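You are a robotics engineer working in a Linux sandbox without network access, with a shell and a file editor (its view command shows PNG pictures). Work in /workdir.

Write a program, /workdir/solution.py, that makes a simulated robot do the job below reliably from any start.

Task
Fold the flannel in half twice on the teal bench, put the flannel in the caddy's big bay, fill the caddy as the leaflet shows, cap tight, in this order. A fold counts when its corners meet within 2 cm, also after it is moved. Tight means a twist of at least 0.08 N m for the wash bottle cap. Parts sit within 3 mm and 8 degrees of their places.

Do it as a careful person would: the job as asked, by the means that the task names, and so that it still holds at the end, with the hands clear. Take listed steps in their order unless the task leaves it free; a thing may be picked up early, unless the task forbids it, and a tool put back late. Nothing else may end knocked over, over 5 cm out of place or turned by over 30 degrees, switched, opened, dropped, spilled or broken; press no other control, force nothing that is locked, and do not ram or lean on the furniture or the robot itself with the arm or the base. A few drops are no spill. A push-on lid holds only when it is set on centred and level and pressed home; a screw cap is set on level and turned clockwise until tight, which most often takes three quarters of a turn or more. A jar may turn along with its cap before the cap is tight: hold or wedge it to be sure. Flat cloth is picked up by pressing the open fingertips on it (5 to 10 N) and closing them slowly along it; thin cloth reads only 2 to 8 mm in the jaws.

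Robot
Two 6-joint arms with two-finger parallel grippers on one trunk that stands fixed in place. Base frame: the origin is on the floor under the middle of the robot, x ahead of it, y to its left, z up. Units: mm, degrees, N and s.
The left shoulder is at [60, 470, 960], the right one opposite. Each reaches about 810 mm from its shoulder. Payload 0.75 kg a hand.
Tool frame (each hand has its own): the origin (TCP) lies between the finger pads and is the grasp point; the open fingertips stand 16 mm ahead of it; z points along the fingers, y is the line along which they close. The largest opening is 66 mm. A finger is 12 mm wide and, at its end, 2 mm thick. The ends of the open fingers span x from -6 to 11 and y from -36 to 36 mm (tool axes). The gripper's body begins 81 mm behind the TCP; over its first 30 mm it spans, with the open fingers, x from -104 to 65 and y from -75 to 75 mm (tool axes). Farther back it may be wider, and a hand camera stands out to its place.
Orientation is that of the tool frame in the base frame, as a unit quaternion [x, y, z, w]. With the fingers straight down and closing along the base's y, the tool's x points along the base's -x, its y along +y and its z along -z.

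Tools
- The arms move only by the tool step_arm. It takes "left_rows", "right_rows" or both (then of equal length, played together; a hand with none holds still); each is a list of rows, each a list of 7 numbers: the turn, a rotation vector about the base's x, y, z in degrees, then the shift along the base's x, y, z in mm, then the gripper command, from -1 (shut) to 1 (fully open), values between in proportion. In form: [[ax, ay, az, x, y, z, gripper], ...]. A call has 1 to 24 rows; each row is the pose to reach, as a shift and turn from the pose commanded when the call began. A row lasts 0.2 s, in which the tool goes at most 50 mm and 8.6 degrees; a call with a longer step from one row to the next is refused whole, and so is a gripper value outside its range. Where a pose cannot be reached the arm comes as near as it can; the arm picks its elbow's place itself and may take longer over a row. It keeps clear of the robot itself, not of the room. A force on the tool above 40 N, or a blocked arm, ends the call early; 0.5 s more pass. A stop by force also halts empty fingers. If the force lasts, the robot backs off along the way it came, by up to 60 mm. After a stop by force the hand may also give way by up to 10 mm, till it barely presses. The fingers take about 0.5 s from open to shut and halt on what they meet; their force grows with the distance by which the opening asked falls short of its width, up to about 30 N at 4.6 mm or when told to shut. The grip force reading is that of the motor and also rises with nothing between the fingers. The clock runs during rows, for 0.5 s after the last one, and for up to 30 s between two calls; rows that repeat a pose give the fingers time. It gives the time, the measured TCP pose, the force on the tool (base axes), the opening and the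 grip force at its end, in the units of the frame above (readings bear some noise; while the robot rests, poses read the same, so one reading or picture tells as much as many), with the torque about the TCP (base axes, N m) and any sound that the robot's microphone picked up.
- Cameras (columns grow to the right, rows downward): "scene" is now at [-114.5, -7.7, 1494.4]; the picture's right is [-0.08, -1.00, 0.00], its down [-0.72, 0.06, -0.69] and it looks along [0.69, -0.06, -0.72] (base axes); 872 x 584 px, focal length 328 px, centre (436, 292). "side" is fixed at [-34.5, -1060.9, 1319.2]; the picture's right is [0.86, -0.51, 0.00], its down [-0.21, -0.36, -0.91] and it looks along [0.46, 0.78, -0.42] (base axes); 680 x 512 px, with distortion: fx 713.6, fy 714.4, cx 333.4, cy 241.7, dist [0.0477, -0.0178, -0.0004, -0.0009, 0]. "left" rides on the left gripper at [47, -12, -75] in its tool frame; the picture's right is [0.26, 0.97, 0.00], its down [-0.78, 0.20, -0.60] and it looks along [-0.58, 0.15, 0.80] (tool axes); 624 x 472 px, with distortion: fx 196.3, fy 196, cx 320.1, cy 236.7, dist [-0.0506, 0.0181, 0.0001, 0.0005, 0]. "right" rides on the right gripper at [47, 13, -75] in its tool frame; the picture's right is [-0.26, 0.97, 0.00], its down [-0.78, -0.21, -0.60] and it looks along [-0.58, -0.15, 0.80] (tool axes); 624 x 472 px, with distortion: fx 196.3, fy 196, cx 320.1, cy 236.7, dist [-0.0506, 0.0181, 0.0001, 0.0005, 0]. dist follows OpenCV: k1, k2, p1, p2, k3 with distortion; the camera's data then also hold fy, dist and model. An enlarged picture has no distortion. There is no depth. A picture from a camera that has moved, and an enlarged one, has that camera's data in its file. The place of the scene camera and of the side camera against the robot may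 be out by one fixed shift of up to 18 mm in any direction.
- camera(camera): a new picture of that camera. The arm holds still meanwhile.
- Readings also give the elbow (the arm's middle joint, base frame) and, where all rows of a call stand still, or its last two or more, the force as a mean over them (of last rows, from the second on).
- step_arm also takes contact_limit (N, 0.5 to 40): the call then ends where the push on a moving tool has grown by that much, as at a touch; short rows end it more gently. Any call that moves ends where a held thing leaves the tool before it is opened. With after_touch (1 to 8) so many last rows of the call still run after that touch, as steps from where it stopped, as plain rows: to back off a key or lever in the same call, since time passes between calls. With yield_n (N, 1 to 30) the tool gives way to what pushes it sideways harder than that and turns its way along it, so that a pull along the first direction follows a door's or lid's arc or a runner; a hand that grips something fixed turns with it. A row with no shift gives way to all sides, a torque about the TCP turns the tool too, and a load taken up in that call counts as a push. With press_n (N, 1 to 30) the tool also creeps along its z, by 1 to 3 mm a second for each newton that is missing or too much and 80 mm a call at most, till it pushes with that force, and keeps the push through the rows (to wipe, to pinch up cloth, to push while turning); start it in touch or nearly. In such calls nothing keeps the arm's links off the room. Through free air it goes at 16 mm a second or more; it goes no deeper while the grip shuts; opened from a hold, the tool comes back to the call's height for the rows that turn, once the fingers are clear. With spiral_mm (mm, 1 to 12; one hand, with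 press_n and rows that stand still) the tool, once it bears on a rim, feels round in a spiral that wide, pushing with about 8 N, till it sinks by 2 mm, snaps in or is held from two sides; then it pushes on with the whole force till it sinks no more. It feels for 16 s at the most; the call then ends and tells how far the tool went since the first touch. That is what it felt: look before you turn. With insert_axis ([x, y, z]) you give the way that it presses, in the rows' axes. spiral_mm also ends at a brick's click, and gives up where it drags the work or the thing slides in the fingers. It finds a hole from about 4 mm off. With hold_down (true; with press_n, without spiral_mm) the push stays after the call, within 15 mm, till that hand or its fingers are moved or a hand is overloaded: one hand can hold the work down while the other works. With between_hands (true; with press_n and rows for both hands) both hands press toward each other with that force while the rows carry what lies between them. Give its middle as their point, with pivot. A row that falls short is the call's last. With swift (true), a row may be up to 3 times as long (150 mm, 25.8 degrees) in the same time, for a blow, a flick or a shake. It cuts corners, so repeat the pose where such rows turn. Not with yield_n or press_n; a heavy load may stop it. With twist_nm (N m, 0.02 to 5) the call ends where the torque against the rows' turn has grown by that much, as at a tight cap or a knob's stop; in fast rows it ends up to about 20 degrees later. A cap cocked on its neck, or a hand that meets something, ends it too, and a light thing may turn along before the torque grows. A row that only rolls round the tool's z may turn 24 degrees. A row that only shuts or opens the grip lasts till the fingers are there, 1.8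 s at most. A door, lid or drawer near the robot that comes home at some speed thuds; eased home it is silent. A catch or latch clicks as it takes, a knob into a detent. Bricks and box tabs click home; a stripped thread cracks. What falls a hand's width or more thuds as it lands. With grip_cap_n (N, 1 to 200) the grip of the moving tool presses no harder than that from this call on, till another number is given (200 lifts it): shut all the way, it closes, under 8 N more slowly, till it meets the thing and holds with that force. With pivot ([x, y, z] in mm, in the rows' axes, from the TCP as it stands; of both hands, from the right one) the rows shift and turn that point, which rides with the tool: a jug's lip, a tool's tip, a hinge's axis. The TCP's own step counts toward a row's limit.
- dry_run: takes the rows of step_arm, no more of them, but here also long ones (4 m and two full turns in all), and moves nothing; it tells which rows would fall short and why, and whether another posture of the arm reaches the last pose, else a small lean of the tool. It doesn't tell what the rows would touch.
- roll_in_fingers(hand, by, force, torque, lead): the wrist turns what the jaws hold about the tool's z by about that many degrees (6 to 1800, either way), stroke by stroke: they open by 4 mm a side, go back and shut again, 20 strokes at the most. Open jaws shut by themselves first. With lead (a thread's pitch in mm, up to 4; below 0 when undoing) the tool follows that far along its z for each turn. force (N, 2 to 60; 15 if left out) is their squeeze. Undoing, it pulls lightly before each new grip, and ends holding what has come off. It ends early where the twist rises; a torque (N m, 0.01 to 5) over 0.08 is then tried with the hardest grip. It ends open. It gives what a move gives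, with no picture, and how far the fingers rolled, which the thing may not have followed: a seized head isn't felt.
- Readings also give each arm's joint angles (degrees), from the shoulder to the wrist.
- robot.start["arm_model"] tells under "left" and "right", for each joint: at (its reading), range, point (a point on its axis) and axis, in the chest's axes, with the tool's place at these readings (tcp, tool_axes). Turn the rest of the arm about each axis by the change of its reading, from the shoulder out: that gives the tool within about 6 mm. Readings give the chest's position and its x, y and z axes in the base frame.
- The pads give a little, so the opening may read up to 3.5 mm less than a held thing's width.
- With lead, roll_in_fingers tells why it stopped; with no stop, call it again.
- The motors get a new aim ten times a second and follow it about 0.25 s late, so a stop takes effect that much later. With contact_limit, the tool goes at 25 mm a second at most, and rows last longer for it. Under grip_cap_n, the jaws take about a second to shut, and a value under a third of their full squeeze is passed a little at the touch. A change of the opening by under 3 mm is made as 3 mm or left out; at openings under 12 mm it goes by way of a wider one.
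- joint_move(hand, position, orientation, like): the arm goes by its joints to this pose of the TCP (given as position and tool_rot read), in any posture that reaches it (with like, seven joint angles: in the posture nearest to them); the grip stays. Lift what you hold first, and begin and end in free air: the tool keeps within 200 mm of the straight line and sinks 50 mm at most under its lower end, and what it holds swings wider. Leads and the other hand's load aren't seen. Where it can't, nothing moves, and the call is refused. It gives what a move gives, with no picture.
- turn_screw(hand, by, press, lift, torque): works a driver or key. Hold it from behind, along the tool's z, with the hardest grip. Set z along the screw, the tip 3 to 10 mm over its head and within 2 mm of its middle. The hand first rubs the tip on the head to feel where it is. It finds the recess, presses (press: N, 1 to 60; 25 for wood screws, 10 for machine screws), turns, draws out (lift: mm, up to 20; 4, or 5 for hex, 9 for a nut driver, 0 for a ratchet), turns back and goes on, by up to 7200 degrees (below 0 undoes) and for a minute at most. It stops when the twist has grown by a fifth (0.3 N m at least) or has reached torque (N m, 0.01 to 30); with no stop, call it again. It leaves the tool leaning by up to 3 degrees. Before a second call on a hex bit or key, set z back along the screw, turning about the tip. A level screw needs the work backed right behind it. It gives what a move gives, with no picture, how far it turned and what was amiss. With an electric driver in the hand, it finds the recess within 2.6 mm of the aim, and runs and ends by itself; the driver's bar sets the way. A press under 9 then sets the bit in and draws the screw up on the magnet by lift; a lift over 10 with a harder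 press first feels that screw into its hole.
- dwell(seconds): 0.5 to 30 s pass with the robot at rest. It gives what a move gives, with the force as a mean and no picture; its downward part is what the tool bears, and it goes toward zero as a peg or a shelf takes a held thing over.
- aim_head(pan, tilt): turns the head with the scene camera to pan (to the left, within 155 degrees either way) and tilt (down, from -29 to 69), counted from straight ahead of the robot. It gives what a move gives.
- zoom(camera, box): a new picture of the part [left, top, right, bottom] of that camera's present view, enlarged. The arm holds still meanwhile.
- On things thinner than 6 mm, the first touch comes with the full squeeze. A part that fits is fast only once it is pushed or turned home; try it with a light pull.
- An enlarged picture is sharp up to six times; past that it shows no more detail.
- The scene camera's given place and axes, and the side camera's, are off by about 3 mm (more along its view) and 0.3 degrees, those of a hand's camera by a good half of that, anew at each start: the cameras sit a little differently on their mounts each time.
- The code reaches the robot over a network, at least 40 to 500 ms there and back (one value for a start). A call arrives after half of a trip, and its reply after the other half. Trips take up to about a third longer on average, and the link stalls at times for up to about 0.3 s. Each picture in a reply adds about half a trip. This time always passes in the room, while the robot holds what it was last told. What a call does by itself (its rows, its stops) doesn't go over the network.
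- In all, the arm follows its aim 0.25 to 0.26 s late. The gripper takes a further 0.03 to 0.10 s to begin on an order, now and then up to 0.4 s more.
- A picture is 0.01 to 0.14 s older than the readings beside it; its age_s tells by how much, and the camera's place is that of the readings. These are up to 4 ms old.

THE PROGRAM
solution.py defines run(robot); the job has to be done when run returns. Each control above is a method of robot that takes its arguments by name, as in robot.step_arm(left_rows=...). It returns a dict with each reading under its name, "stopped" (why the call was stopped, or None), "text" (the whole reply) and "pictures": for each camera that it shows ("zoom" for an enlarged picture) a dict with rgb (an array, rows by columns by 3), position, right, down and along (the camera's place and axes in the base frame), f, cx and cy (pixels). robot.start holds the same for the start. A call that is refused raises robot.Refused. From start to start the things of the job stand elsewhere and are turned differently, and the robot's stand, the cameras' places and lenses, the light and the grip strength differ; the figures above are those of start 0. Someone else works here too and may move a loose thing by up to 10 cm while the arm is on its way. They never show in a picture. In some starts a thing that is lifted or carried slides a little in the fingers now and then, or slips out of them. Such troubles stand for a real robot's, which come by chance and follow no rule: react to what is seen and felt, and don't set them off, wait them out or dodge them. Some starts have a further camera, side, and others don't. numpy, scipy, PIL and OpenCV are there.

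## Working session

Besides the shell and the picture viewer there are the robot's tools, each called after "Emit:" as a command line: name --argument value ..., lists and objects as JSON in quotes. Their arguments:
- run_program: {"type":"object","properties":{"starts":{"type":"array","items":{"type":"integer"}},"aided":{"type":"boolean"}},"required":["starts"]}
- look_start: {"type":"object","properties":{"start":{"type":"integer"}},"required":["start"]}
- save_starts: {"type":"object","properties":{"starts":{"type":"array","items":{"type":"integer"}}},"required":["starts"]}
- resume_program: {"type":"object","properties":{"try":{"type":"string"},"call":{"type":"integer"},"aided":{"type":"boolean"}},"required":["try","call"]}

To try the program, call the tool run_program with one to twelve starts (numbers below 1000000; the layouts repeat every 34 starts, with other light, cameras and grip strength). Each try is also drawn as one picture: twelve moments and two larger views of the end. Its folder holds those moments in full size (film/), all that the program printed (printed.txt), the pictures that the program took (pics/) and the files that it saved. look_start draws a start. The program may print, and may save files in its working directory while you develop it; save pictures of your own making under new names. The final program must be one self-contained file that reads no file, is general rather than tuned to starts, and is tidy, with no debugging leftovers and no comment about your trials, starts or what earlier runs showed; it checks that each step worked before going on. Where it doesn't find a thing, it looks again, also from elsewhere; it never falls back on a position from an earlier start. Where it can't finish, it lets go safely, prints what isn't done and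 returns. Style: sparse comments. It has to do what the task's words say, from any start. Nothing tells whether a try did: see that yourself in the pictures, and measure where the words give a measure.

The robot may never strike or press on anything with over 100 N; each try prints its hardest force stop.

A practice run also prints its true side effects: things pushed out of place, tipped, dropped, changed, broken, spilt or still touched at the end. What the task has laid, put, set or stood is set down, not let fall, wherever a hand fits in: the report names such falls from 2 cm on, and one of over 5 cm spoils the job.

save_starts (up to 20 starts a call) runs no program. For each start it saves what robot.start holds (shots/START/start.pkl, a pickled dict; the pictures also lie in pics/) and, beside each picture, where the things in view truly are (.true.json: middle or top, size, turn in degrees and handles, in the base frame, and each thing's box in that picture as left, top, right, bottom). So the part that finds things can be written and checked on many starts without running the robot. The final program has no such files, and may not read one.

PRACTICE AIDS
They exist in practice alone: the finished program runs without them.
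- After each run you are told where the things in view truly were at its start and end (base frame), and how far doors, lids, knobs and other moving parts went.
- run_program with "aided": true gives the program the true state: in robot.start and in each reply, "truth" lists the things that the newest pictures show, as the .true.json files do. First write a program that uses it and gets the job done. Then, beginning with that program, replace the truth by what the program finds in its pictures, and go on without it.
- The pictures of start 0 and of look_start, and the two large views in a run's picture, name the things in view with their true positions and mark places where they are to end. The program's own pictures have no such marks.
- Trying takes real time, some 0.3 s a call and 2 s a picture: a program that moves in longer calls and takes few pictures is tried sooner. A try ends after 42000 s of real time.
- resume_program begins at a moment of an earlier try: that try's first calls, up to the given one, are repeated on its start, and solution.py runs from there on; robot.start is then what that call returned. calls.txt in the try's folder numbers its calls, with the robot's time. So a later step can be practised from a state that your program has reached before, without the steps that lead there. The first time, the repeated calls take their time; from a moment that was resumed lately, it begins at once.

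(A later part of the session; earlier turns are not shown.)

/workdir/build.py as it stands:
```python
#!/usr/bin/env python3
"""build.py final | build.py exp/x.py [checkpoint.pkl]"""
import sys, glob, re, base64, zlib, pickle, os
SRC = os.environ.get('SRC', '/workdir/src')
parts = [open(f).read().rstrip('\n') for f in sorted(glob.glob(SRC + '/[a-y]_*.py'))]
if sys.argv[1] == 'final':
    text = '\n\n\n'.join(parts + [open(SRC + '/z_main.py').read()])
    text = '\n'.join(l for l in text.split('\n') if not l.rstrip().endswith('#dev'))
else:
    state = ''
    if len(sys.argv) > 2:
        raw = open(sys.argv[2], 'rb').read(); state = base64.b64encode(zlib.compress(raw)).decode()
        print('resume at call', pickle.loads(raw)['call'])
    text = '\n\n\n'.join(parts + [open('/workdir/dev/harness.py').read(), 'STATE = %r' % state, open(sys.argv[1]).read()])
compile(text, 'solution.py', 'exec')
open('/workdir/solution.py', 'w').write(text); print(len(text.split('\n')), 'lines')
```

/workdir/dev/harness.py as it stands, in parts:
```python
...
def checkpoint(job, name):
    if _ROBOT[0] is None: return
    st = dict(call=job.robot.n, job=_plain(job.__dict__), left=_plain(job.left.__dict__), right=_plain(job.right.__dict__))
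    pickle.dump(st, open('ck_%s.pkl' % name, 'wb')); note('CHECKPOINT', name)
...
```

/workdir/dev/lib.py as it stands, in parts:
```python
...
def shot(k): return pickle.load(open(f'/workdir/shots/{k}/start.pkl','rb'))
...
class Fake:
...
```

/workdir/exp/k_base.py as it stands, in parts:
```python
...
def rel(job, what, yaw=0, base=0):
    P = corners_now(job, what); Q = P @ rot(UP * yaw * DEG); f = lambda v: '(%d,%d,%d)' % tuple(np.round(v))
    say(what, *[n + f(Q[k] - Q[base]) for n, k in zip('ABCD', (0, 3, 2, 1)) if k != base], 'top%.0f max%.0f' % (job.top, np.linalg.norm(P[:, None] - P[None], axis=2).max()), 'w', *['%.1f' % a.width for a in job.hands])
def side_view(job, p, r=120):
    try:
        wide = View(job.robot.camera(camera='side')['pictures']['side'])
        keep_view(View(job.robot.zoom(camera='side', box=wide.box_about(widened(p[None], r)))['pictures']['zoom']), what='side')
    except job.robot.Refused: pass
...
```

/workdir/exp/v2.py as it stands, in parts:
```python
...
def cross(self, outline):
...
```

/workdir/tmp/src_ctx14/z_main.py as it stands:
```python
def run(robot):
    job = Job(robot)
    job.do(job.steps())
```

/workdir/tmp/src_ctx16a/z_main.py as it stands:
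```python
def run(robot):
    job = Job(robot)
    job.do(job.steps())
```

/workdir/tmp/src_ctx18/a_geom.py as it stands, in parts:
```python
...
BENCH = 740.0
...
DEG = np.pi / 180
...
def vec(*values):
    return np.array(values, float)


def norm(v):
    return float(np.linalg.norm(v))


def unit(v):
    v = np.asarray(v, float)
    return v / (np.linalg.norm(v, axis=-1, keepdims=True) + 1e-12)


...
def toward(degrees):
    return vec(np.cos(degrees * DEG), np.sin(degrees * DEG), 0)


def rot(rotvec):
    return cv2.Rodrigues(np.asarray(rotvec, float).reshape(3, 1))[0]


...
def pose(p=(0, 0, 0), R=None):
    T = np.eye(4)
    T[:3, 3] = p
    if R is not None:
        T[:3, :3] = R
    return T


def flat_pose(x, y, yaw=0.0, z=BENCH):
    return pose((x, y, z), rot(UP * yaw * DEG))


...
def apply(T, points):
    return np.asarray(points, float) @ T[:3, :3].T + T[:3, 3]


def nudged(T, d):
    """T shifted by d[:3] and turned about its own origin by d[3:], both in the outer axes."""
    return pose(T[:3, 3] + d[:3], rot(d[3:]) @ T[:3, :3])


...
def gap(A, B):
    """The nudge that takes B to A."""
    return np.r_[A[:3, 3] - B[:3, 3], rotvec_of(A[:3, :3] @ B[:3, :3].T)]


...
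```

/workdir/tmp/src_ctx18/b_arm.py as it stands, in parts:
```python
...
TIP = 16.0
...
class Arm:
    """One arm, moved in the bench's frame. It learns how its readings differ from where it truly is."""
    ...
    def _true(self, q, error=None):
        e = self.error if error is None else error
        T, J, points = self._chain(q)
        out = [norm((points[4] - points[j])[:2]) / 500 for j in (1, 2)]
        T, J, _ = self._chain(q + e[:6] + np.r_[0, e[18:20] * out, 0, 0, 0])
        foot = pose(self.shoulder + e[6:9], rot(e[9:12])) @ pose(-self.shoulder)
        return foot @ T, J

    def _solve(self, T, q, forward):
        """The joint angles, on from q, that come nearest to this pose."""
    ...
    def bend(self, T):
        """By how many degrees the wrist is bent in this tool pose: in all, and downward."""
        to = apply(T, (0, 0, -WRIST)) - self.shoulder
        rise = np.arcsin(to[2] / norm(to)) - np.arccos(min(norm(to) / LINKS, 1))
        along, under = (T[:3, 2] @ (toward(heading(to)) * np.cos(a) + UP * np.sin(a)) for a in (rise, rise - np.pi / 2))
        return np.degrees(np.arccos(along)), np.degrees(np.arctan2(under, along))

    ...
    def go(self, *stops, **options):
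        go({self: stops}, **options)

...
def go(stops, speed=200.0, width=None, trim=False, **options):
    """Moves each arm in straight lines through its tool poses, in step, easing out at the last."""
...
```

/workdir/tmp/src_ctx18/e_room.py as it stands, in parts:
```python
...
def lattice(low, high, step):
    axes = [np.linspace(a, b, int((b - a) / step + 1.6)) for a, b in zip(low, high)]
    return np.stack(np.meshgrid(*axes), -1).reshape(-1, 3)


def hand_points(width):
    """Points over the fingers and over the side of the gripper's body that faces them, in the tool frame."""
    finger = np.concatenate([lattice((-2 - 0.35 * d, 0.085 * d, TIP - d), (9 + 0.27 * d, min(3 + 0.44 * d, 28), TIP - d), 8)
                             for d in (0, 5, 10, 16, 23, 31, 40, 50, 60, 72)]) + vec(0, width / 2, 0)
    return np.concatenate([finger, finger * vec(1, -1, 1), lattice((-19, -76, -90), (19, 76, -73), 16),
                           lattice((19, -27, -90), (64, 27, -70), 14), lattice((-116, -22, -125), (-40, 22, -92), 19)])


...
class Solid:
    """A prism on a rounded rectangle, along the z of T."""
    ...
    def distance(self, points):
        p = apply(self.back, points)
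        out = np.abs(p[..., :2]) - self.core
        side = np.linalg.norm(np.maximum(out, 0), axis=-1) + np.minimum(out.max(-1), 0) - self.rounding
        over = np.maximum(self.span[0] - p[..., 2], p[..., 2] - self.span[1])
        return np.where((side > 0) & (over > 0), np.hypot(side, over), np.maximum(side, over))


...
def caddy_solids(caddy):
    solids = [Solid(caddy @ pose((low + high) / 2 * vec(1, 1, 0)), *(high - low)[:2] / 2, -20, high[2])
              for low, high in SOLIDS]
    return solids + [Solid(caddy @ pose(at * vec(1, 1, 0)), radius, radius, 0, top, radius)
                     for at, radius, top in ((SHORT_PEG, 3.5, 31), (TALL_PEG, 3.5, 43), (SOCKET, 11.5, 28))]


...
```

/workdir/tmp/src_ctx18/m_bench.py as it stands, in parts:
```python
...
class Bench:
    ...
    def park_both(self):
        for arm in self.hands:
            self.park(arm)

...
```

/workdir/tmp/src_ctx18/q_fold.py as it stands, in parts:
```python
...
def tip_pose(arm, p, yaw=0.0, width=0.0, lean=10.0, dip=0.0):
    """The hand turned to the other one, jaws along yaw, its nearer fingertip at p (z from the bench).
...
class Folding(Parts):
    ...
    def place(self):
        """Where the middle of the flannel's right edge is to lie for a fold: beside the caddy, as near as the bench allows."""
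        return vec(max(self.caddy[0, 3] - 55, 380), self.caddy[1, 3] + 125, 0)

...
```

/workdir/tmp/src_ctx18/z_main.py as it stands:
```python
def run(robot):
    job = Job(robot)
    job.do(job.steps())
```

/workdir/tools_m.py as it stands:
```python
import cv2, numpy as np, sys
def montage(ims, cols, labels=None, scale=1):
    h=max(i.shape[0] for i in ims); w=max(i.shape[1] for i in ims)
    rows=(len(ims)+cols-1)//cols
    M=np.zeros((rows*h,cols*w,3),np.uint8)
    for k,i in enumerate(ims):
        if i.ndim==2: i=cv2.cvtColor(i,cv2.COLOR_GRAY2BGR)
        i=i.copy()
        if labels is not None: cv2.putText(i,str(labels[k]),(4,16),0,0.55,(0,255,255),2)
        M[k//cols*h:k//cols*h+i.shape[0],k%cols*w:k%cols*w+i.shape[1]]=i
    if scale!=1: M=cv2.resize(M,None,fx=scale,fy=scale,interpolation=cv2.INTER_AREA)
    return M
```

View /workdir/tmp/a.png

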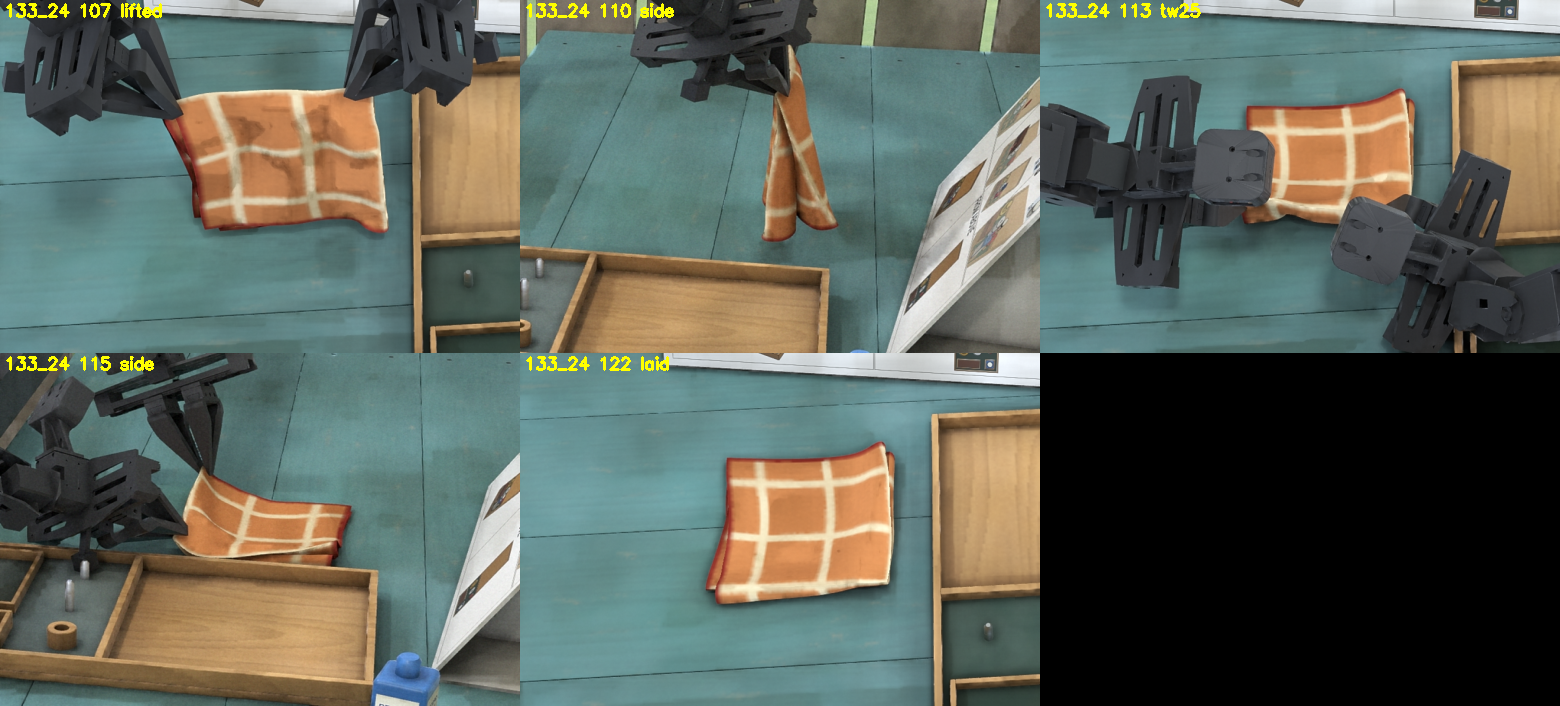

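```bash
cd /workdir/dev && cat calls.py; python3 calls.py 133_24 108 117 left,right | cut -c1-260; cat harness.py | head -80
```

```text
import sys,pickle,glob,numpy as np
np.set_printoptions(linewidth=200,suppress=True,precision=1)
a=sys.argv[1].split('_'); d=sorted(glob.glob(f'/workdir/runs/{int(a[0]):03d}_*'+('start'+a[1] if len(a)>1 else '')))[0]
lo,hi=int(sys.argv[2]),int(sys.argv[3]); sides=sys.argv[4].split(',') if len(sys.argv)>4 else ['right']
for n,name,kw,r in pickle.load(open(d+'/log.pkl','rb')):
    if lo<=n<=hi:
        s=''
        for side in sides:
            rows=kw.get(side+'_rows')
            if rows: s+=f' {side[0]}rows{len(rows)} last{np.array(rows[-1])}'
            if side+'_position' in r: s+=f" pos{np.array(r[side+'_position'])} w{r[side+'_width']} gf{r[side+'_grasp_force']} F{np.array(r[side+'_wrist_force'])} j6={r[side+'_joint angles'][-1]}"
        print(n,name,{k:v for k,v in kw.items() if 'rows' not in k and k not in('position','orientation','like','box')},s,r.get('stopped') or '', r.get('sound') or '')
108 step_arm {}  lrows11 last[  1.7 -14.6  -4.8 120.5  19.   -2.8  -1. ] pos[497.5 212.3 923.5] w3.7 gf32.7 F[-6.9  1.6 -0.2] j6=-85.4 rrows11 last[  6.7 -19.7 -28.9 104.4  25.3  -9.8  -1. ] pos[491.9  86.5 919.5] w3.1 gf33.2 F[-3.2 -5.4  0. ] j6=-12.8  
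109 camera {'camera': 'side'}   
110 zoom {'camera': 'side'}   
111 step_arm {}  lrows7 last[-0.  -9.   0.2 47.5  0.3 -2.7 -1. ] pos[544.4 212.2 918.6] w3.7 gf32.6 F[-7.1  2.5 -0.6] j6=-90.6 rrows7 last[  0.5 -17.1  -0.3  51.3  -2.4  -3.8  -1. ] pos[538.   89.  914.9] w3.1 gf33.0 F[-6.2 -7.9  3.1] j6=8.9  
112 step_arm {}  lrows20 last[   5.9   -0.9   -4.  -167.4   -7.6 -140.2   -1. ] pos[385.6 207.1 788.9] w3.7 gf33.0 F[-0.1  0.5  0.5] j6=-175.8 rrows20 last[   1.1   -1.6    2.2 -180.2    6.6 -154.    -1. ] pos[368.6  92.5 775. ] w3.1 gf33.1 F[0.8 1.  4.6] j6=1
113 zoom {'camera': 'scene'}   
114 camera {'camera': 'side'}   
115 zoom {'camera': 'side'}   
116 step_arm {}  lrows2 last[-1.1 -1.8  0.1 -2.7 -1.  20.1 -0.2] pos[382.  208.4 800.2] w27.6 gf0.1 F[ 3.8 -3.1 -3.4] j6=-173.8 rrows2 last[ 1.3 -0.6  0.2 -2.7  4.2 30.5 -0.2] pos[362.2  92.5 785.1] w27.9 gf0.0 F[ 3.3  6.4 -5.4] j6=100.9  
117 step_arm {}  lrows10 last[ -5.9   2.6   3.9 -12.9   3.7  41.4  -0.2] pos[361.5 211.8 838.8] w27.6 gf0.1 F[-1.7 -0.5 -1.3] j6=-134.6 rrows10 last[-0.6 15.4 -0.8  2.  -5.6 61.1 -0.2] pos[355.2  87.5 840.3] w27.9 gf0.1 F[-1.4  0.2 -3.5] j6=68.0  
# ---- dev harness (never in the final file)
import pickle, time, base64, zlib, traceback
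np.set_printoptions(linewidth=200, suppress=True, precision=2)
_NOTES = []
class Logged:
    def __init__(s, robot, first=0):
        s._r = robot; s.n = first; s.start = robot.start; s.Refused = robot.Refused; s.log = [(first, 'start', {}, s._slim(robot.start))]
        s.truth = {}; s._truth(robot.start); s.clock = robot.start.get('clock', 0)
    def _truth(s, r):
        t = r.get('truth')
        if t: s.last_truth = t
    def _slim(s, r):
        r = dict(r); r['pictures'] = {k: {a: b for a, b in p.items() if a != 'rgb'} for k, p in (r.get('pictures') or {}).items()}
        return r
    def __getattr__(s, name):
        f = getattr(s._r, name)
        def call(**kw):
            r = f(**kw); s.n += 1; s.log.append((s.n, name, kw, s._slim(r))); s._truth(r); s.clock = r.get('clock', s.clock)
            if r.get('stopped'): note('STOP', r['stopped'])
            if 'heard' in r.get('text', ''): note('SOUND', [l for l in r['text'].split('\n') if 'heard' in l])
            return r
        return call
_ROBOT = [None]
def note(*a):
    r = _ROBOT[0]
    line = ('[%d %.0fs] ' % (r.n, r.clock) if r else '') + ' '.join(('%.2f' % x) if isinstance(x, float) else str(x) for x in a)
    _NOTES.append(line)
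    if r is None: print(line)
    else:
        with open('notes.txt', 'a') as f: f.write(line + '\n')
KEPT = ('Part', 'Solid', 'Pattern')
def _plain(o):
    if isinstance(o, View): return ('__view__', {k: v for k, v in o.__dict__.items() if k not in ('rgb', 'hidden')})
    if type(o).__name__ in KEPT: return ('__obj__', type(o).__name__, _plain(o.__dict__))
    if isinstance(o, dict): return {k: _plain(v) for k, v in o.items() if k not in ('robot', 'pictures', 'dev_at')}
    if type(o) in (list, tuple): return type(o)(_plain(v) for v in o)
    if type(o).__name__ == 'Arm': return ('__arm__', o.side)
    return o
def checkpoint(job, name):
    if _ROBOT[0] is None: return
    st = dict(call=job.robot.n, job=_plain(job.__dict__), left=_plain(job.left.__dict__), right=_plain(job.right.__dict__))
    pickle.dump(st, open('ck_%s.pkl' % name, 'wb')); note('CHECKPOINT', name)
def restore(robot, st):
    job = Job.__new__(Job); arms = {side: Arm.__new__(Arm) for side in ('left', 'right')}
    def back(o):
        if type(o) is tuple and len(o) > 1 and isinstance(o[0], str):
            if o[0] == '__arm__': return arms[o[1]]
            if o[0] == '__view__':
                v = View.__new__(View); v.__dict__.update(o[1]); v.hidden = np.zeros(v.size[::-1].astype(int), bool); return v
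            if o[0] == '__obj__':
                c = globals()[o[1]]; v = c.__new__(c); v.__dict__.update(back(o[2])); return v
        if isinstance(o, dict): return {k: back(v) for k, v in o.items()}
        if type(o) in (list, tuple): return type(o)(back(v) for v in o)
        return o
    for side, a in arms.items(): a.adrift = False; a.push = 0.0; a.__dict__.update(back(st[side])); a.robot = robot; a.limits[2, 0] = 19 * DEG
    job.__dict__.update(back(st['job'])); job.robot = robot
    job.__dict__.setdefault('area', job.caddy[:3, 3].copy())
    if isinstance(job.leaflet, Solid): job.leaflet = inv(job.leaflet.back) @ pose((-87, 0, 0))
    job.__dict__.setdefault('load', None)
    job.__dict__.setdefault('parts', [Part(name) for name in KINDS for _ in range(2 if name == 'adapter' else 1)])
    job.__dict__.setdefault('pattern', None); job.hands = job.left, job.right
    for p in job.parts: p.__dict__.setdefault('upset', False)
    return job
def keep(name, **things):
    pickle.dump(_plain(things), open('%s.pkl' % name, 'wb'))
def keep_view(view, **more):
    if _ROBOT[0] is None: return
    d = dict(view.__dict__); d['hidden'] = zlib.compress(np.packbits(d['hidden']).tobytes()); d['jpg'] = cv2.imencode('.png', d.pop('rgb'))[1]
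    pickle.dump(dict(view=('__view__', d), truth=_ROBOT[0].__dict__.get('last_truth'), **_plain(more)), open('view_%03d.pkl' % _ROBOT[0].n, 'wb'))
def true_thing(robot, name):
    return [t for t in robot.__dict__.get('last_truth', []) if t['name'] == name]
def run(robot):
    st = pickle.loads(zlib.decompress(base64.b64decode(STATE))) if STATE else None
    robot = Logged(robot, st['call'] if st else 0); _ROBOT[0] = robot; t0 = time.time()
    try:
        experiment(restore(robot, st) if st else Job(robot))
    except Exception:
        note(traceback.format_exc()); print(traceback.format_exc()[-150:])
    note('END wall', time.time() - t0, 'cpu', time.process_time())
    pickle.dump(robot.log, open('log.pkl', 'wb'))
```

```bash
cd /workdir
cat dev/dry.py; cat dev/hh.py | head -40; cat dev/lib.py | head -40
```

```text
# kinematic dry run of the cloth phase for each layout: least clearances by step
from lib import *
import inspect
from scipy.spatial import cKDTree
def note(*a): pass
REC=[]
def body(w): return np.r_[hand_points(w),lattice((-116,-22,-138),(-62,22,-94),11),lattice((-30,-35,-200),(30,35,-100),15),lattice((-19,-76,-100),(19,76,-73),12)]
_cmd=Arm.commands
def commands(self,path,trim=False):
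    self.path=list(path); return _cmd(self,path,False)
Arm.commands=commands
def play(moves,**o):
    st=inspect.stack(0)[::-1]; st=[f for f in st if 'src/' in f.filename]; names=[f.function for f in st]; line=[f.lineno for f in st if f.filename.endswith('q_fold.py') and f.function not in ('move','press','hover','gather')][-1:]
    step='/'.join(n for n in names if n in ('first_fold','turn','second_fold','stow','tow','slide','pinch','fold','pat','cross_wall','draw_in','centre','park','let_be','travel'))+str(line)
    n=len(next(iter(moves.values()))[0])
    for k in range(n):
        for a in moves:
            if len(getattr(a,'path',[]))==n: a.now=a.path[k]
            a.grip=float(np.broadcast_to(moves[a][1],n)[k])
        REC.append((step,[(a.now,a.width) for a in job.hands]))
    for a in moves: a.q=a.goal; a.read=a._chain(a.q)[0]; a.path=[]
import lib; lib.play=play; lib.note=note; lib.tip_height=lambda a:0
Arm.width=property(lambda a:max(3,33*(a.grip+1)))
Arm.value=lambda a,n: vec(0,0,20) if 'force' in n else np.array(a.reply[f"{a.side}_{n}"],float)
Arm.sync=lambda a:None
def rect(T,a,b):
    return Outline(apply(T,lattice((-a,-b,0),(a,b,0),3)))
class Pat:
    corners=SQUARE*HALF; middles=np.array([[0,HALF,0],[0,-HALF,0]])
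    def find(s,view,guess,*a): return guess,1.0
    def patch(s,*a): return s.corners
class Dry(Job):
    def scene(s,*a): return None
    def corner(s,arm,guess,ahead,inward,layers,inset=14):
        return None if inspect.stack(0)[1].function=='left_behind' else guess
    def parked(s):
        for a in s.hands: s.park(a)
    def flannel(s,h): s.parked(); return None,s.state
    def packet(s): s.parked(); return s.state,s.quarters
    def tow(s,arm,spot,shift,h): Job.tow(s,arm,spot,shift,h); s.state=Outline(s.state.points+shift)
    def slide(s,o,end,spots): Job.slide(s,o,end,spots); s.state=rect(end,*o.half[:2]); s.quarters=0
    def fold(s,o,layers,*a):
        Job.fold(s,o,layers,*a); _,far,edge=s.lane
        s.state=rect(flat_pose(far-75,edge+o.half[1]-3),75,o.half[1]); s.quarters=1
    def cross_wall(s,o): Job.cross_wall(s,o); s.state=rect(s.bay@pose((0,20,0)),75,80)
    def centre(s,o): Job.centre(s,o); s.state=rect(s.bay,75,75)
seen=set()
for k in (map(int,sys.argv[1:]) if sys.argv[1:] else range(34)):
    tr={t['name']:t for t in truth(k)}; c=tr['record care caddy']['centre']; key=(round(c[0]/10),round(c[1]/10))
    if key in seen and not sys.argv[1:]: continue
    seen.add(key)
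    f=Fake(); f.start=shot(k); job=Dry(f); job.caddy=flat_pose(c[0],c[1]); job.area=job.caddy[:3,3]; job.pattern=Pat()
    job.leaflet=spot_leaflet(View(f.start["pictures"]["scene"]),job.caddy)
    for a in job.hands: a.rest(); a.now=a.aim
    P=np.array(tr['flannel']['own_corners'],float); o=Outline(P); job.state=rect(o.T,156,154)
    REC.clear(); job.first_fold(); job.second_fold(); job.stow()
    solids=caddy_solids(job.caddy); slab=Solid(flat_pose(-115,0),300,700,-100,95)
    res={}
    for step,hands in REC:
        if 'park' in step or os.environ.get('ONLY','') not in step: continue
        pts=[apply(T,body(w)) for T,w in hands]; up=[apply(T,body(w)[body(w)[:,2]<-55]) for T,w in hands]
        d=dict(hh=cKDTree(pts[0]).query(pts[1],distance_upper_bound=60)[0].min() if norm(hands[0][0][:3,3]-hands[1][0][:3,3])<260 else 99)
        for s,p,u,(T,w),a in zip('LR',pts,up,hands,job.hands):
            d[s+'caddy']=min(x.distance(p).min() for x in solids) if T[2,3]<BENCH+120 else 99
            d[s+'leaf']=Solid(job.leaflet@pose((90,0,0)),90,214,0,310).distance(p).min(); d[s+'slab']=slab.distance(p).min(); d[s+'low']=u[:,2].min()-BENCH; d[s+'reach']=8-a.stretch(T)
        for n,v in d.items(): res.setdefault(step,{})[n]=min(res.get(step,{}).get(n,99),v)
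    print(k,c[:2])
    for step,d in res.items():
        bad={n:round(v) for n,v in d.items() if v<(16 if 'low' in n else 7.5 if 'reach' in n else 9)}
        if bad: print('    ',step,bad)
from lib import *
from scipy.spatial import cKDTree
f=Fake(); f.start=shot(14)
L,R=Arm(f,'left'),Arm(f,'right')
body=np.r_[hand_points(40),lattice((-116,-22,-138),(-62,22,-94),11),lattice((-30,-35,-200),(30,35,-100),15),lattice((-19,-76,-100),(19,76,-73),12)]
for c in ((385,-70),(435,-20),(435,-70),(435,-120),(435,-170),(485,-70),(485,-120),(485,-170),(535,-170)):
    bay=vec(c[0]+66,c[1],0); pin=bay+vec(34,251,0); edge=bay+vec(-4,144,0); way=vec(0,-111,0)
    fl,fr=L.bearing(pin+way)-8,R.bearing(edge)+8
    out=[]
    for s,sl,h in ((0,0,3),(0,24,55),(1,2,24)):
        A=level_pose(L,above(pin+s*way,3),fl,35); B=level_pose(R,above(edge+s*way+vec(0,sl,0),h),fr,35)
        d=cKDTree(apply(A,body)).query(apply(B,body))[0].min()
        lf=Solid(flat_pose(c[0]+200,0)@pose(R=rot((0,27*DEG,0)))@pose((90,0,0)),90,900,0,310)
        out.append('d%3.0f L%2.0f/%3.0f R%2.0f/%3.0f low %2.0f leaf %2.0f'%(d,180-tilt_of(A),L.stretch(A),180-tilt_of(B),R.stretch(B),apply(A,body[body[:,2]<-60])[:,2].min()-BENCH,lf.distance(apply(A,body)).min()))
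    print(c,' | '.join(out))
import sys,glob,os,json,pickle,time
sys.path.insert(0,'/workdir')
from tools_m import montage
for _f in sorted(glob.glob('/workdir/src/[a-y]_*.py')): exec(compile(open(_f).read(),_f,'exec'))
np.set_printoptions(linewidth=200,suppress=True,precision=2)
def load_pic(path):
    d=json.load(open(path[:-4]+'.json')); d['rgb']=np.ascontiguousarray(cv2.imread(path)[...,::-1]); return d
def shot(k): return pickle.load(open(f'/workdir/shots/{k}/start.pkl','rb'))
def truth(k):
    T={}
    for f in glob.glob(f'/workdir/shots/{k}/pics/*.true.json'):
        for th in json.load(open(f))['things']: T[(th['name'],tuple(th.get('centre',th.get('top'))))]=th
    return list(T.values())
def save(im,name='a'): cv2.imwrite(f'/workdir/tmp/{name}.png',im)
def bgr(a): return np.ascontiguousarray(np.clip(a,0,255).astype(np.uint8)[...,::-1])
def dots(view,px,K=2,box=None,im=None,col=(255,255,255)):
    box=np.array(box if box is not None else [0,0,*view.size]).astype(int)
    if im is None: im=cv2.resize(bgr(view.rgb[box[1]:box[3],box[0]:box[2]]),None,fx=K,fy=K,interpolation=cv2.INTER_CUBIC)
    for u in px: cv2.circle(im,tuple(int(a) for a in (u-box[:2]+.5)*K),1,col,-1)
    return im
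def note(*a): print(*a)
def load_log(run):
    d=glob.glob(f'/workdir/runs/{run:03d}_*')[0]
    return d,pickle.load(open(d+'/log.pkl','rb'))
def keep_view(*a,**k): pass
def checkpoint(*a): pass
def cloth_note(*a,**k): pass
class Fake:
    pass
def run_dir(run,start=None): return sorted(glob.glob(f'/workdir/runs/{run:03d}_*'+('start%d'%start if start is not None else '')))[0]
def kept_views(run,start=None,calls=None):
    """[(view, extras)] for keep_view() calls of a run"""
    d=run_dir(run,start); pics={}
    for f in glob.glob(d+'/pics/*.png'):
        j=json.load(open(f[:-4]+'.json')); pics[f]=j
    out=[]
    for f in sorted(glob.glob(d+'/view_*.pkl')):
        if calls is not None and int(f[-7:-4]) not in calls: continue
        k=pickle.load(open(f,'rb')); v=View.__new__(View); v.__dict__.update(k.pop('view')[1])
        if 'jpg' in v.__dict__:
```

```bash
cd /workdir/dev && cat > lay.py <<'E'
from lib import *
from scipy.spatial import cKDTree
def note(*a): pass
f=Fake(); f.start=shot(14); L,R=Arm(f,'left'),Arm(f,'right')
body=np.r_[hand_points(28),lattice((-116,-22,-138),(-62,22,-94),11),lattice((-30,-35,-200),(30,35,-100),15),lattice((-19,-76,-100),(19,76,-73),12)]
slab=Solid(flat_pose(-115,0),300,700,-100,95)
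def twisted(T, by):
    tip, up = apply(T, (4, 0, TIP)), unit(np.cross(T[:3, 1], (0, 1, 0))); up = up * np.sign(up[2])
    return pose(tip, rot(up * by * DEG)) @ pose(-tip) @ T
def check(c,x,path,ll,dl,dr,tw,dy=157,lr=38):
    caddy=flat_pose(*c); solids=caddy_solids(caddy); y=c[1]+dy
    q={a:a._solve(tip_pose(a,vec(380,y+(122 if a is L else 0),160),lean=30),a.q,a._true) for a in (L,R)}
    for out,h,s in path:
        P={L:tip_pose(L,vec(x+out,y+122,h),0,lean=ll,dip=dl*s),R:twisted(tip_pose(R,vec(x+out,y,h),0,lean=lr,dip=dr*s),tw)}
        t=''
        for a,T in P.items():
            T0=a._true(q[a])[0]
            for u in np.linspace(0,1,8)[1:]: q[a]=a._solve(nudged(T0,gap(T,T0)*u),q[a],a._true)
            p=apply(T,body); up=p[body[:,2]<-35]
            t+=' | %s dip%3.0f lean%3.0f bend%3.0f j4%5.0f j6%5.0f miss%2.0f low%3.0f slab%3.0f cad%3.0f'%(a.side[0],np.degrees(np.arcsin(abs(T[2,1]))),np.degrees(np.arcsin(abs(T[1,2]))),a.bend(T)[0],q[a][3]/DEG,q[a][5]/DEG,norm(gap(T,a._true(q[a])[0])[:3]),up[:,2].min()-BENCH,slab.distance(p).min(),min(s_.distance(p).min() for s_ in solids))
        print('%3d %3d hh%3.0f'%(out,h,cKDTree(apply(P[L],body)).query(apply(P[R],body))[0].min()),t)
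if __name__=='__main__':
    path=[(190,143,.8),(95,118,1),(32,59,1),(0,9,1)]
    for c in ((385,-70),(435,-20),(535,-170)):
        for ll,dl,dr in ((5,42,20),(26,25,25)):
            print(c,ll,dl,dr); check(c,355,path,ll,dl,dr,-25)
E
python3 lay.py
```

```text
(385, -70) 5 42 20
190 143 hh  2  | l dip 34 lean  5 bend 33 j4  -26 j6  -39 miss 0 low169 slab254 cad205 | r dip 28 lean 34 bend 18 j4  -28 j6   -2 miss 0 low139 slab239 cad118
 95 118 hh 13  | l dip 42 lean  5 bend 26 j4  -72 j6   15 miss 0 low133 slab143 cad182 | r dip 18 lean 34 bend 17 j4  -27 j6    9 miss 0 low128 slab155 cad107
 32  59 hh 13  | l dip 42 lean  5 bend 29 j4  -95 j6   49 miss 0 low 74 slab 67 cad129 | r dip 18 lean 34 bend 13 j4  -73 j6   59 miss 0 low 69 slab 77 cad 40
  0   9 hh 13  | l dip 42 lean  5 bend 33 j4 -108 j6   70 miss 0 low 24 slab 34 cad 89 | r dip 18 lean 34 bend 15 j4 -101 j6   91 miss 0 low 19 slab 39 cad  0
(385, -70) 26 25 25
190 143 hh 32  | l dip 20 lean 26 bend 39 j4   28 j6  -91 miss 0 low173 slab280 cad209 | r dip 28 lean 34 bend 18 j4  -28 j6   -2 miss 0 low139 slab239 cad118
 95 118 hh 29  | l dip 25 lean 26 bend 19 j4   39 j6 -101 miss 0 low143 slab175 cad195 | r dip 23 lean 34 bend 15 j4  -49 j6   28 miss 0 low121 slab148 cad101
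 32  59 hh 29  | l dip 25 lean 26 bend  8 j4  107 j6 -165 miss 0 low 84 slab 93 cad174 | r dip 23 lean 34 bend 16 j4  -93 j6   77 miss 0 low 62 slab 73 cad 35
  0   9 hh 29  | l dip 25 lean 26 bend 16 j4  118 j6 -175 miss 9 low 34 slab 53 cad164 | r dip 23 lean 34 bend 20 j4 -111 j6   98 miss 0 low 12 slab 24 cad -1
(435, -20) 5 42 20
190 143 hh  5  | l dip 34 lean  5 bend 28 j4  -23 j6  -46 miss 0 low169 slab254 cad205 | r dip 48 lean 34 bend 22 j4  -99 j6   55 miss 0 low102 slab187 cad 84
 95 118 hh 13  | l dip 42 lean  5 bend 21 j4  -80 j6   19 miss 0 low133 slab143 cad182 | r dip 18 lean 34 bend 27 j4  -22 j6    5 miss 0 low128 slab155 cad 98
 32  59 hh 13  | l dip 42 lean  5 bend 27 j4 -110 j6   59 miss 0 low 74 slab 67 cad129 | r dip 18 lean 34 bend 19 j4  -49 j6   36 miss 0 low 69 slab 77 cad 48
  0   9 hh 13  | l dip 42 lean  5 bend 34 j4 -123 j6   81 miss 0 low 24 slab 34 cad 90 | r dip 18 lean 34 bend 18 j4  -70 j6   60 miss 0 low 19 slab 39 cad  2
(435, -20) 26 25 25
190 143 hh 62  | l dip 20 lean 26 bend 40 j4   32 j6 -100 miss 0 low173 slab280 cad209 | r dip 48 lean 34 bend 22 j4  -99 j6   55 miss 0 low102 slab187 cad 84
 95 118 hh 29  | l dip 25 lean 26 bend 22 j4   49 j6 -117 miss 0 low143 slab175 cad195 | r dip 23 lean 34 bend 23 j4  -36 j6   15 miss 0 low121 slab148 cad 92
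 32  59 hh 29  | l dip 25 lean 26 bend 13 j4  105 j6 -171 miss 0 low 84 slab 93 cad174 | r dip 23 lean 34 bend 20 j4  -67 j6   52 miss 0 low 62 slab 73 cad 42
  0   9 hh 29  | l dip 25 lean 26 bend 20 j4  110 j6 -175 miss11 low 34 slab 53 cad164 | r dip 23 lean 34 bend 21 j4  -85 j6   73 miss 0 low 12 slab 24 cad -1
(535, -170) 5 42 20
190 143 hh  5  | l dip 34 lean  5 bend 44 j4  -27 j6  -32 miss 0 low169 slab254 cad205 | r dip 14 lean 34 bend 22 j4   17 j6  -42 miss 0 low158 slab258 cad128
 95 118 hh 13  | l dip 42 lean  5 bend 36 j4  -58 j6    7 miss 0 low133 slab143 cad183 | r dip 18 lean 34 bend  4 j4  -40 j6   18 miss 0 low128 slab155 cad106
 32  59 hh 13  | l dip 42 lean  5 bend 35 j4  -73 j6   31 miss 0 low 74 slab 67 cad151 | r dip 18 lean 34 bend 12 j4 -142 j6  125 miss 0 low 69 slab 77 cad 59
  0   9 hh 13  | l dip 42 lean  5 bend 36 j4  -82 j6   47 miss 0 low 24 slab 34 cad136 | r dip 18 lean 34 bend 21 j4 -149 j6  136 miss 0 low 19 slab 39 cad 19
(535, -170) 26 25 25
190 143 hh 29  | l dip 20 lean 26 bend 41 j4   18 j6  -73 miss 0 low173 slab280 cad209 | r dip 18 lean 34 bend 16 j4   14 j6  -41 miss 0 low153 slab252 cad123
 95 118 hh 29  | l dip 25 lean 26 bend 19 j4   14 j6  -66 miss 0 low143 slab175 cad195 | r dip 23 lean 34 bend  6 j4 -115 j6   91 miss 0 low121 slab148 cad 99
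 32  59 hh 29  | l dip 25 lean 26 bend  5 j4   10 j6  -58 miss 0 low 84 slab 93 cad174 | r dip 23 lean 34 bend 18 j4 -142 j6  124 miss 0 low 62 slab 73 cad 57
  0   9 hh 29  | l dip 25 lean 26 bend  6 j4   14 j6  -58 miss 0 low 34 slab 53 cad171 | r dip 23 lean 34 bend 27 j4 -146 j6  132 miss 0 low 12 slab 24 cad 20
```

```bash
cd /workdir/dev && cat > /tmp/t.py <<'E'
from lay import *
path=[(190,143,.9),(95,118,1),(0,9,1)]
for c in ((385,-70),(435,-20)):
    for ll,dl,dr,tw,lr in ((10,42,0,-25,38),(12,25,0,-25,42),(26,0,0,-25,38)):
        print(c,ll,dl,dr); check(c,365,path,ll,dl,dr,tw,lr=lr)
E
python3 - < /tmp/t.py
```

```text
(385, -70) 10 42 0
190 143 hh  3  | l dip 38 lean 10 bend 23 j4  -27 j6  -40 miss 0 low162 slab256 cad205 | r dip 30 lean 34 bend 17 j4  -35 j6    3 miss 0 low135 slab239 cad115
 95 118 hh 25  | l dip 42 lean 10 bend 18 j4  -78 j6   18 miss 0 low131 slab152 cad191 | r dip  1 lean 34 bend 38 j4   12 j6  -20 miss 0 low151 slab197 cad107
  0   9 hh 25  | l dip 42 lean 10 bend 31 j4 -124 j6   81 miss 0 low 22 slab 42 cad102 | r dip  0 lean 34 bend 15 j4   11 j6  -14 miss 0 low 44 slab 76 cad 13
(385, -70) 12 25 0
190 143 hh 16  | l dip 22 lean 12 bend 42 j4    1 j6  -65 miss 0 low178 slab285 cad207 | r dip 28 lean 37 bend 12 j4  -25 j6   -5 miss 0 low133 slab243 cad113
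 95 118 hh 31  | l dip 25 lean 12 bend 27 j4   -9 j6  -50 miss 0 low151 slab183 cad194 | r dip  0 lean 37 bend 32 j4   17 j6  -25 miss 0 low146 slab195 cad107
  0   9 hh 31  | l dip 25 lean 12 bend  9 j4  -89 j6   40 miss 0 low 42 slab 61 cad127 | r dip  0 lean 37 bend  9 j4   23 j6  -26 miss 0 low 37 slab 74 cad  7
(385, -70) 26 0 0
190 143 hh 61  | l dip  0 lean 26 bend 69 j4   26 j6  -79 miss 0 low190 slab319 cad212 | r dip 30 lean 34 bend 17 j4  -35 j6    3 miss 0 low135 slab239 cad115
 95 118 hh 29  | l dip  0 lean 26 bend 53 j4   30 j6  -84 miss 0 low165 slab222 cad198 | r dip  1 lean 34 bend 38 j4   12 j6  -20 miss 0 low151 slab197 cad107
  0   9 hh 29  | l dip  0 lean 26 bend 30 j4   52 j6 -106 miss 0 low 56 slab104 cad171 | r dip  0 lean 34 bend 15 j4   11 j6  -14 miss 0 low 44 slab 76 cad 13
(435, -20) 10 42 0
190 143 hh  2  | l dip 38 lean 10 bend 19 j4  -20 j6  -50 miss 0 low162 slab256 cad205 | r dip 41 lean 34 bend 21 j4  -60 j6   21 miss 0 low119 slab212 cad100
 95 118 hh 19  | l dip 42 lean 10 bend 13 j4  -90 j6   26 miss 0 low131 slab152 cad191 | r dip 19 lean 34 bend 27 j4  -22 j6    4 miss 0 low127 slab162 cad 98
  0   9 hh 25  | l dip 42 lean 10 bend 34 j4 -139 j6   91 miss 0 low 22 slab 42 cad103 | r dip  0 lean 34 bend 24 j4    3 j6   -5 miss 0 low 44 slab 76 cad 14
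(435, -20) 12 25 0
190 143 hh 28  | l dip 22 lean 12 bend 40 j4    4 j6  -73 miss 0 low178 slab285 cad207 | r dip 37 lean 37 bend 16 j4  -56 j6   20 miss 0 low119 slab219 cad100
 95 118 hh 10  | l dip 25 lean 12 bend 24 j4   -2 j6  -62 miss 0 low151 slab183 cad194 | r dip 14 lean 37 bend 23 j4  -12 j6   -3 miss 0 low126 slab167 cad 98
  0   9 hh 31  | l dip 25 lean 12 bend  7 j4 -132 j6   77 miss 0 low 42 slab 61 cad127 | r dip  0 lean 37 bend 16 j4    5 j6   -6 miss 0 low 37 slab 74 cad 11
(435, -20) 26 0 0
190 143 hh 85  | l dip  0 lean 26 bend 69 j4   27 j6  -86 miss 0 low190 slab319 cad212 | r dip 41 lean 34 bend 21 j4  -60 j6   21 miss 0 low119 slab212 cad100
 95 118 hh 43  | l dip  0 lean 26 bend 54 j4   31 j6  -91 miss 0 low165 slab222 cad198 | r dip 19 lean 34 bend 27 j4  -22 j6    4 miss 0 low127 slab162 cad 98
  0   9 hh 29  | l dip  0 lean 26 bend 31 j4   53 j6 -115 miss 0 low 56 slab104 cad171 | r dip  0 lean 34 bend 24 j4    3 j6   -5 miss 0 low 44 slab 76 cad 14
```

```bash
cd /workdir && cat > exp/k2_base.py <<'E'
def twisted(T, by):
    tip, up = apply(T, (4, 0, TIP)), unit(np.cross(T[:3, 1], (0, 1, 0))); up = up * np.sign(up[2])
    return pose(tip, rot(up * by * DEG)) @ pose(-tip) @ T
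class Lay:
    def __init__(s, job, x, lean=26, dip=0, twist=-25, wider=0, rdip=0):
        s.job, s.x, s.y, s.lean, s.dip, s.twist, s.rdip = job, x, job.place[1] + 32, lean, dip, twist, rdip
        tips = {a: apply(a.aim, (4, 0, TIP)) for a in job.hands}
        s.apart = norm(tips[job.left] - tips[job.right]) + wider
    def poses(s, out, height, k=1):
        job = s.job
        return {job.left: tip_pose(job.left, vec(s.x + out, s.y + s.apart, height), 0, lean=26 + (s.lean - 26) * k, dip=s.dip * k),
                job.right: twisted(tip_pose(job.right, vec(s.x + out, s.y, height), 0, lean=38, dip=s.rdip * k), s.twist)}
    def mv(s, stops, speed=80, width=None):
        poses = [s.poses(*k) for k in stops]
        go({arm: [P[arm] for P in poses] for arm in s.job.hands}, speed=speed, width=width)
    def long(s, what, end=9, base=1):
        s.mv([(190, 162, .3)]); rel(s.job, what + ' hung', base=base)
        s.mv([(190, 143, .3), (165, 130, .4), (90, 118, 1)]); rel(s.job, ' slid', base=base)
        s.mv([(55, 87), (30, 59), (13, 35), (0, end)]); rel(s.job, ' down', base=base)
    def short(s, what, end=9, base=1):
        s.mv([(170, 162, .3), (165, 143, .4), (110, 118, .8), (55, 70), (16, end + 14), (0, end)]); rel(s.job, what, base=base)
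    def lift(s):
        s.mv([(30, 60), (90, 130, .8), (150, 162, .4)])
    def release(s, end=9, base=1):
        s.mv([(-2, end + 6)], 40, width=28)
        s.mv([(-20, 45), (-15, 80, .6)], 60); s.job.park_both(); rel(s.job, 'laid', base=base); checkpoint(s.job, 'fold2')
E
cat > /tmp/v.py <<'E'
def experiment(self):
    L = Lay(self, 365); L.long('dip0'); L.lift()
    L.lean, L.dip = 10, 42; L.long('dip42'); side_view(self, vec(430, L.y + 80, BENCH + 20), 90); L.lift()
    L.short('short42')
    L.release()
E
cat exp/k_base.py exp/k2_base.py /tmp/v.py > exp/k1.py && ./build.py exp/k1.py runs/133_start24/ck_hung2.pkl
```

```text
resume at call 107
2300 lines
```

Emit:
resume_program --try "133_start24" --call 107 --aided true

```text
start 24: the program ran to its end; ended at 235 s after 25 calls; force stops 0; side effects: none; picture: runs/134_start24/film.png
truly, at the start (base frame, mm): flannel middle [406.0, 283.0, 741.0], its own corners [[210.0, 385.0, 741.0], [301.0, 98.0, 741.0], [592.0, 184.0, 741.0], [501.0, 472.0, 743.0]], 100% lying open; teal bench top [520.0, 80.0, 740.0], turned -90.0 degrees; caddy's big bay top [451.0, -70.0, 748.0], turned -90.0 degrees; velvet record brush middle [486.0, -302.0, 758.0], turned -178.0 degrees; record wash bottle middle [569.0, -226.0, 780.0], turned 74.0 degrees; record weight middle [655.0, -370.0, 758.0], turned -44.0 degrees; spindle adapter middle [381.0, -317.0, 749.0], turned 168.0 degrees; spindle adapter middle [318.0, -422.0, 749.0], turned -52.0 degrees; stylus brush middle [253.0, -250.0, 760.0], turned -116.0 degrees; wash bottle cap middle [305.0, -262.0, 749.0], turned 152.0 degrees; record care caddy middle [385.0, -70.0, 761.0], turned -90.0 degrees; leaflet middle [716.0, 76.0, 873.0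], turned -98.0 degrees; brush stand middle [495.0, -235.0, 749.0], turned 180.0 degrees
truly, at the end (base frame, mm): flannel middle [422.0, 138.0, 744.0], its own corners [[507.0, 214.0, 744.0], [492.0, 202.0, 741.0], [502.0, 193.0, 742.0], [503.0, 203.0, 743.0]], 27% lying open; teal bench top [520.0, 80.0, 740.0], turned -90.0 degrees; caddy's big bay top [451.0, -70.0, 748.0], turned -90.0 degrees; velvet record brush middle [486.0, -302.0, 758.0], turned -178.0 degrees; record wash bottle middle [569.0, -226.0, 780.0], turned 74.0 degrees; record weight middle [655.0, -370.0, 758.0], turned -44.0 degrees; spindle adapter middle [381.0, -317.0, 749.0], turned 168.0 degrees; spindle adapter middle [318.0, -422.0, 749.0], turned -52.0 degrees; stylus brush middle [253.0, -250.0, 760.0], turned -116.0 degrees; wash bottle cap middle [305.0, -262.0, 749.0], turned 152.0 degrees; brush stand middle [495.0, -235.0, 749.0], turned 180.0 degrees
dip0 hung A(25,-1,-5) B(21,-5,-7) C(7,-14,-10) top179 max26 w 3.7 3.1
 slid A(21,6,0) B(17,-2,0) C(14,-10,0) top136 max22 w 3.7 3.1
 down A(19,7,3) B(15,-3,1) C(12,-11,0) top30 max20 w 3.7 3.1
dip42 hung A(12,2,-1) B(9,1,-3) C(0,-10,-6) top178 max18 w 3.7 2.8
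 slid A(14,17,0) B(9,7,0) C(6,-4,0) top133 max22 w 3.4 2.8
 down A(12,17,3) B(8,6,2) C(6,-5,1) top30 max23 w 3.7 3.1
short42 A(14,12,3) B(11,2,2) C(9,-9,1) top27 max22 w 3.4 3.1
laid A(15,12,3) B(11,1,2) C(10,-9,1) top24 max22 w 28.5 27.9
```

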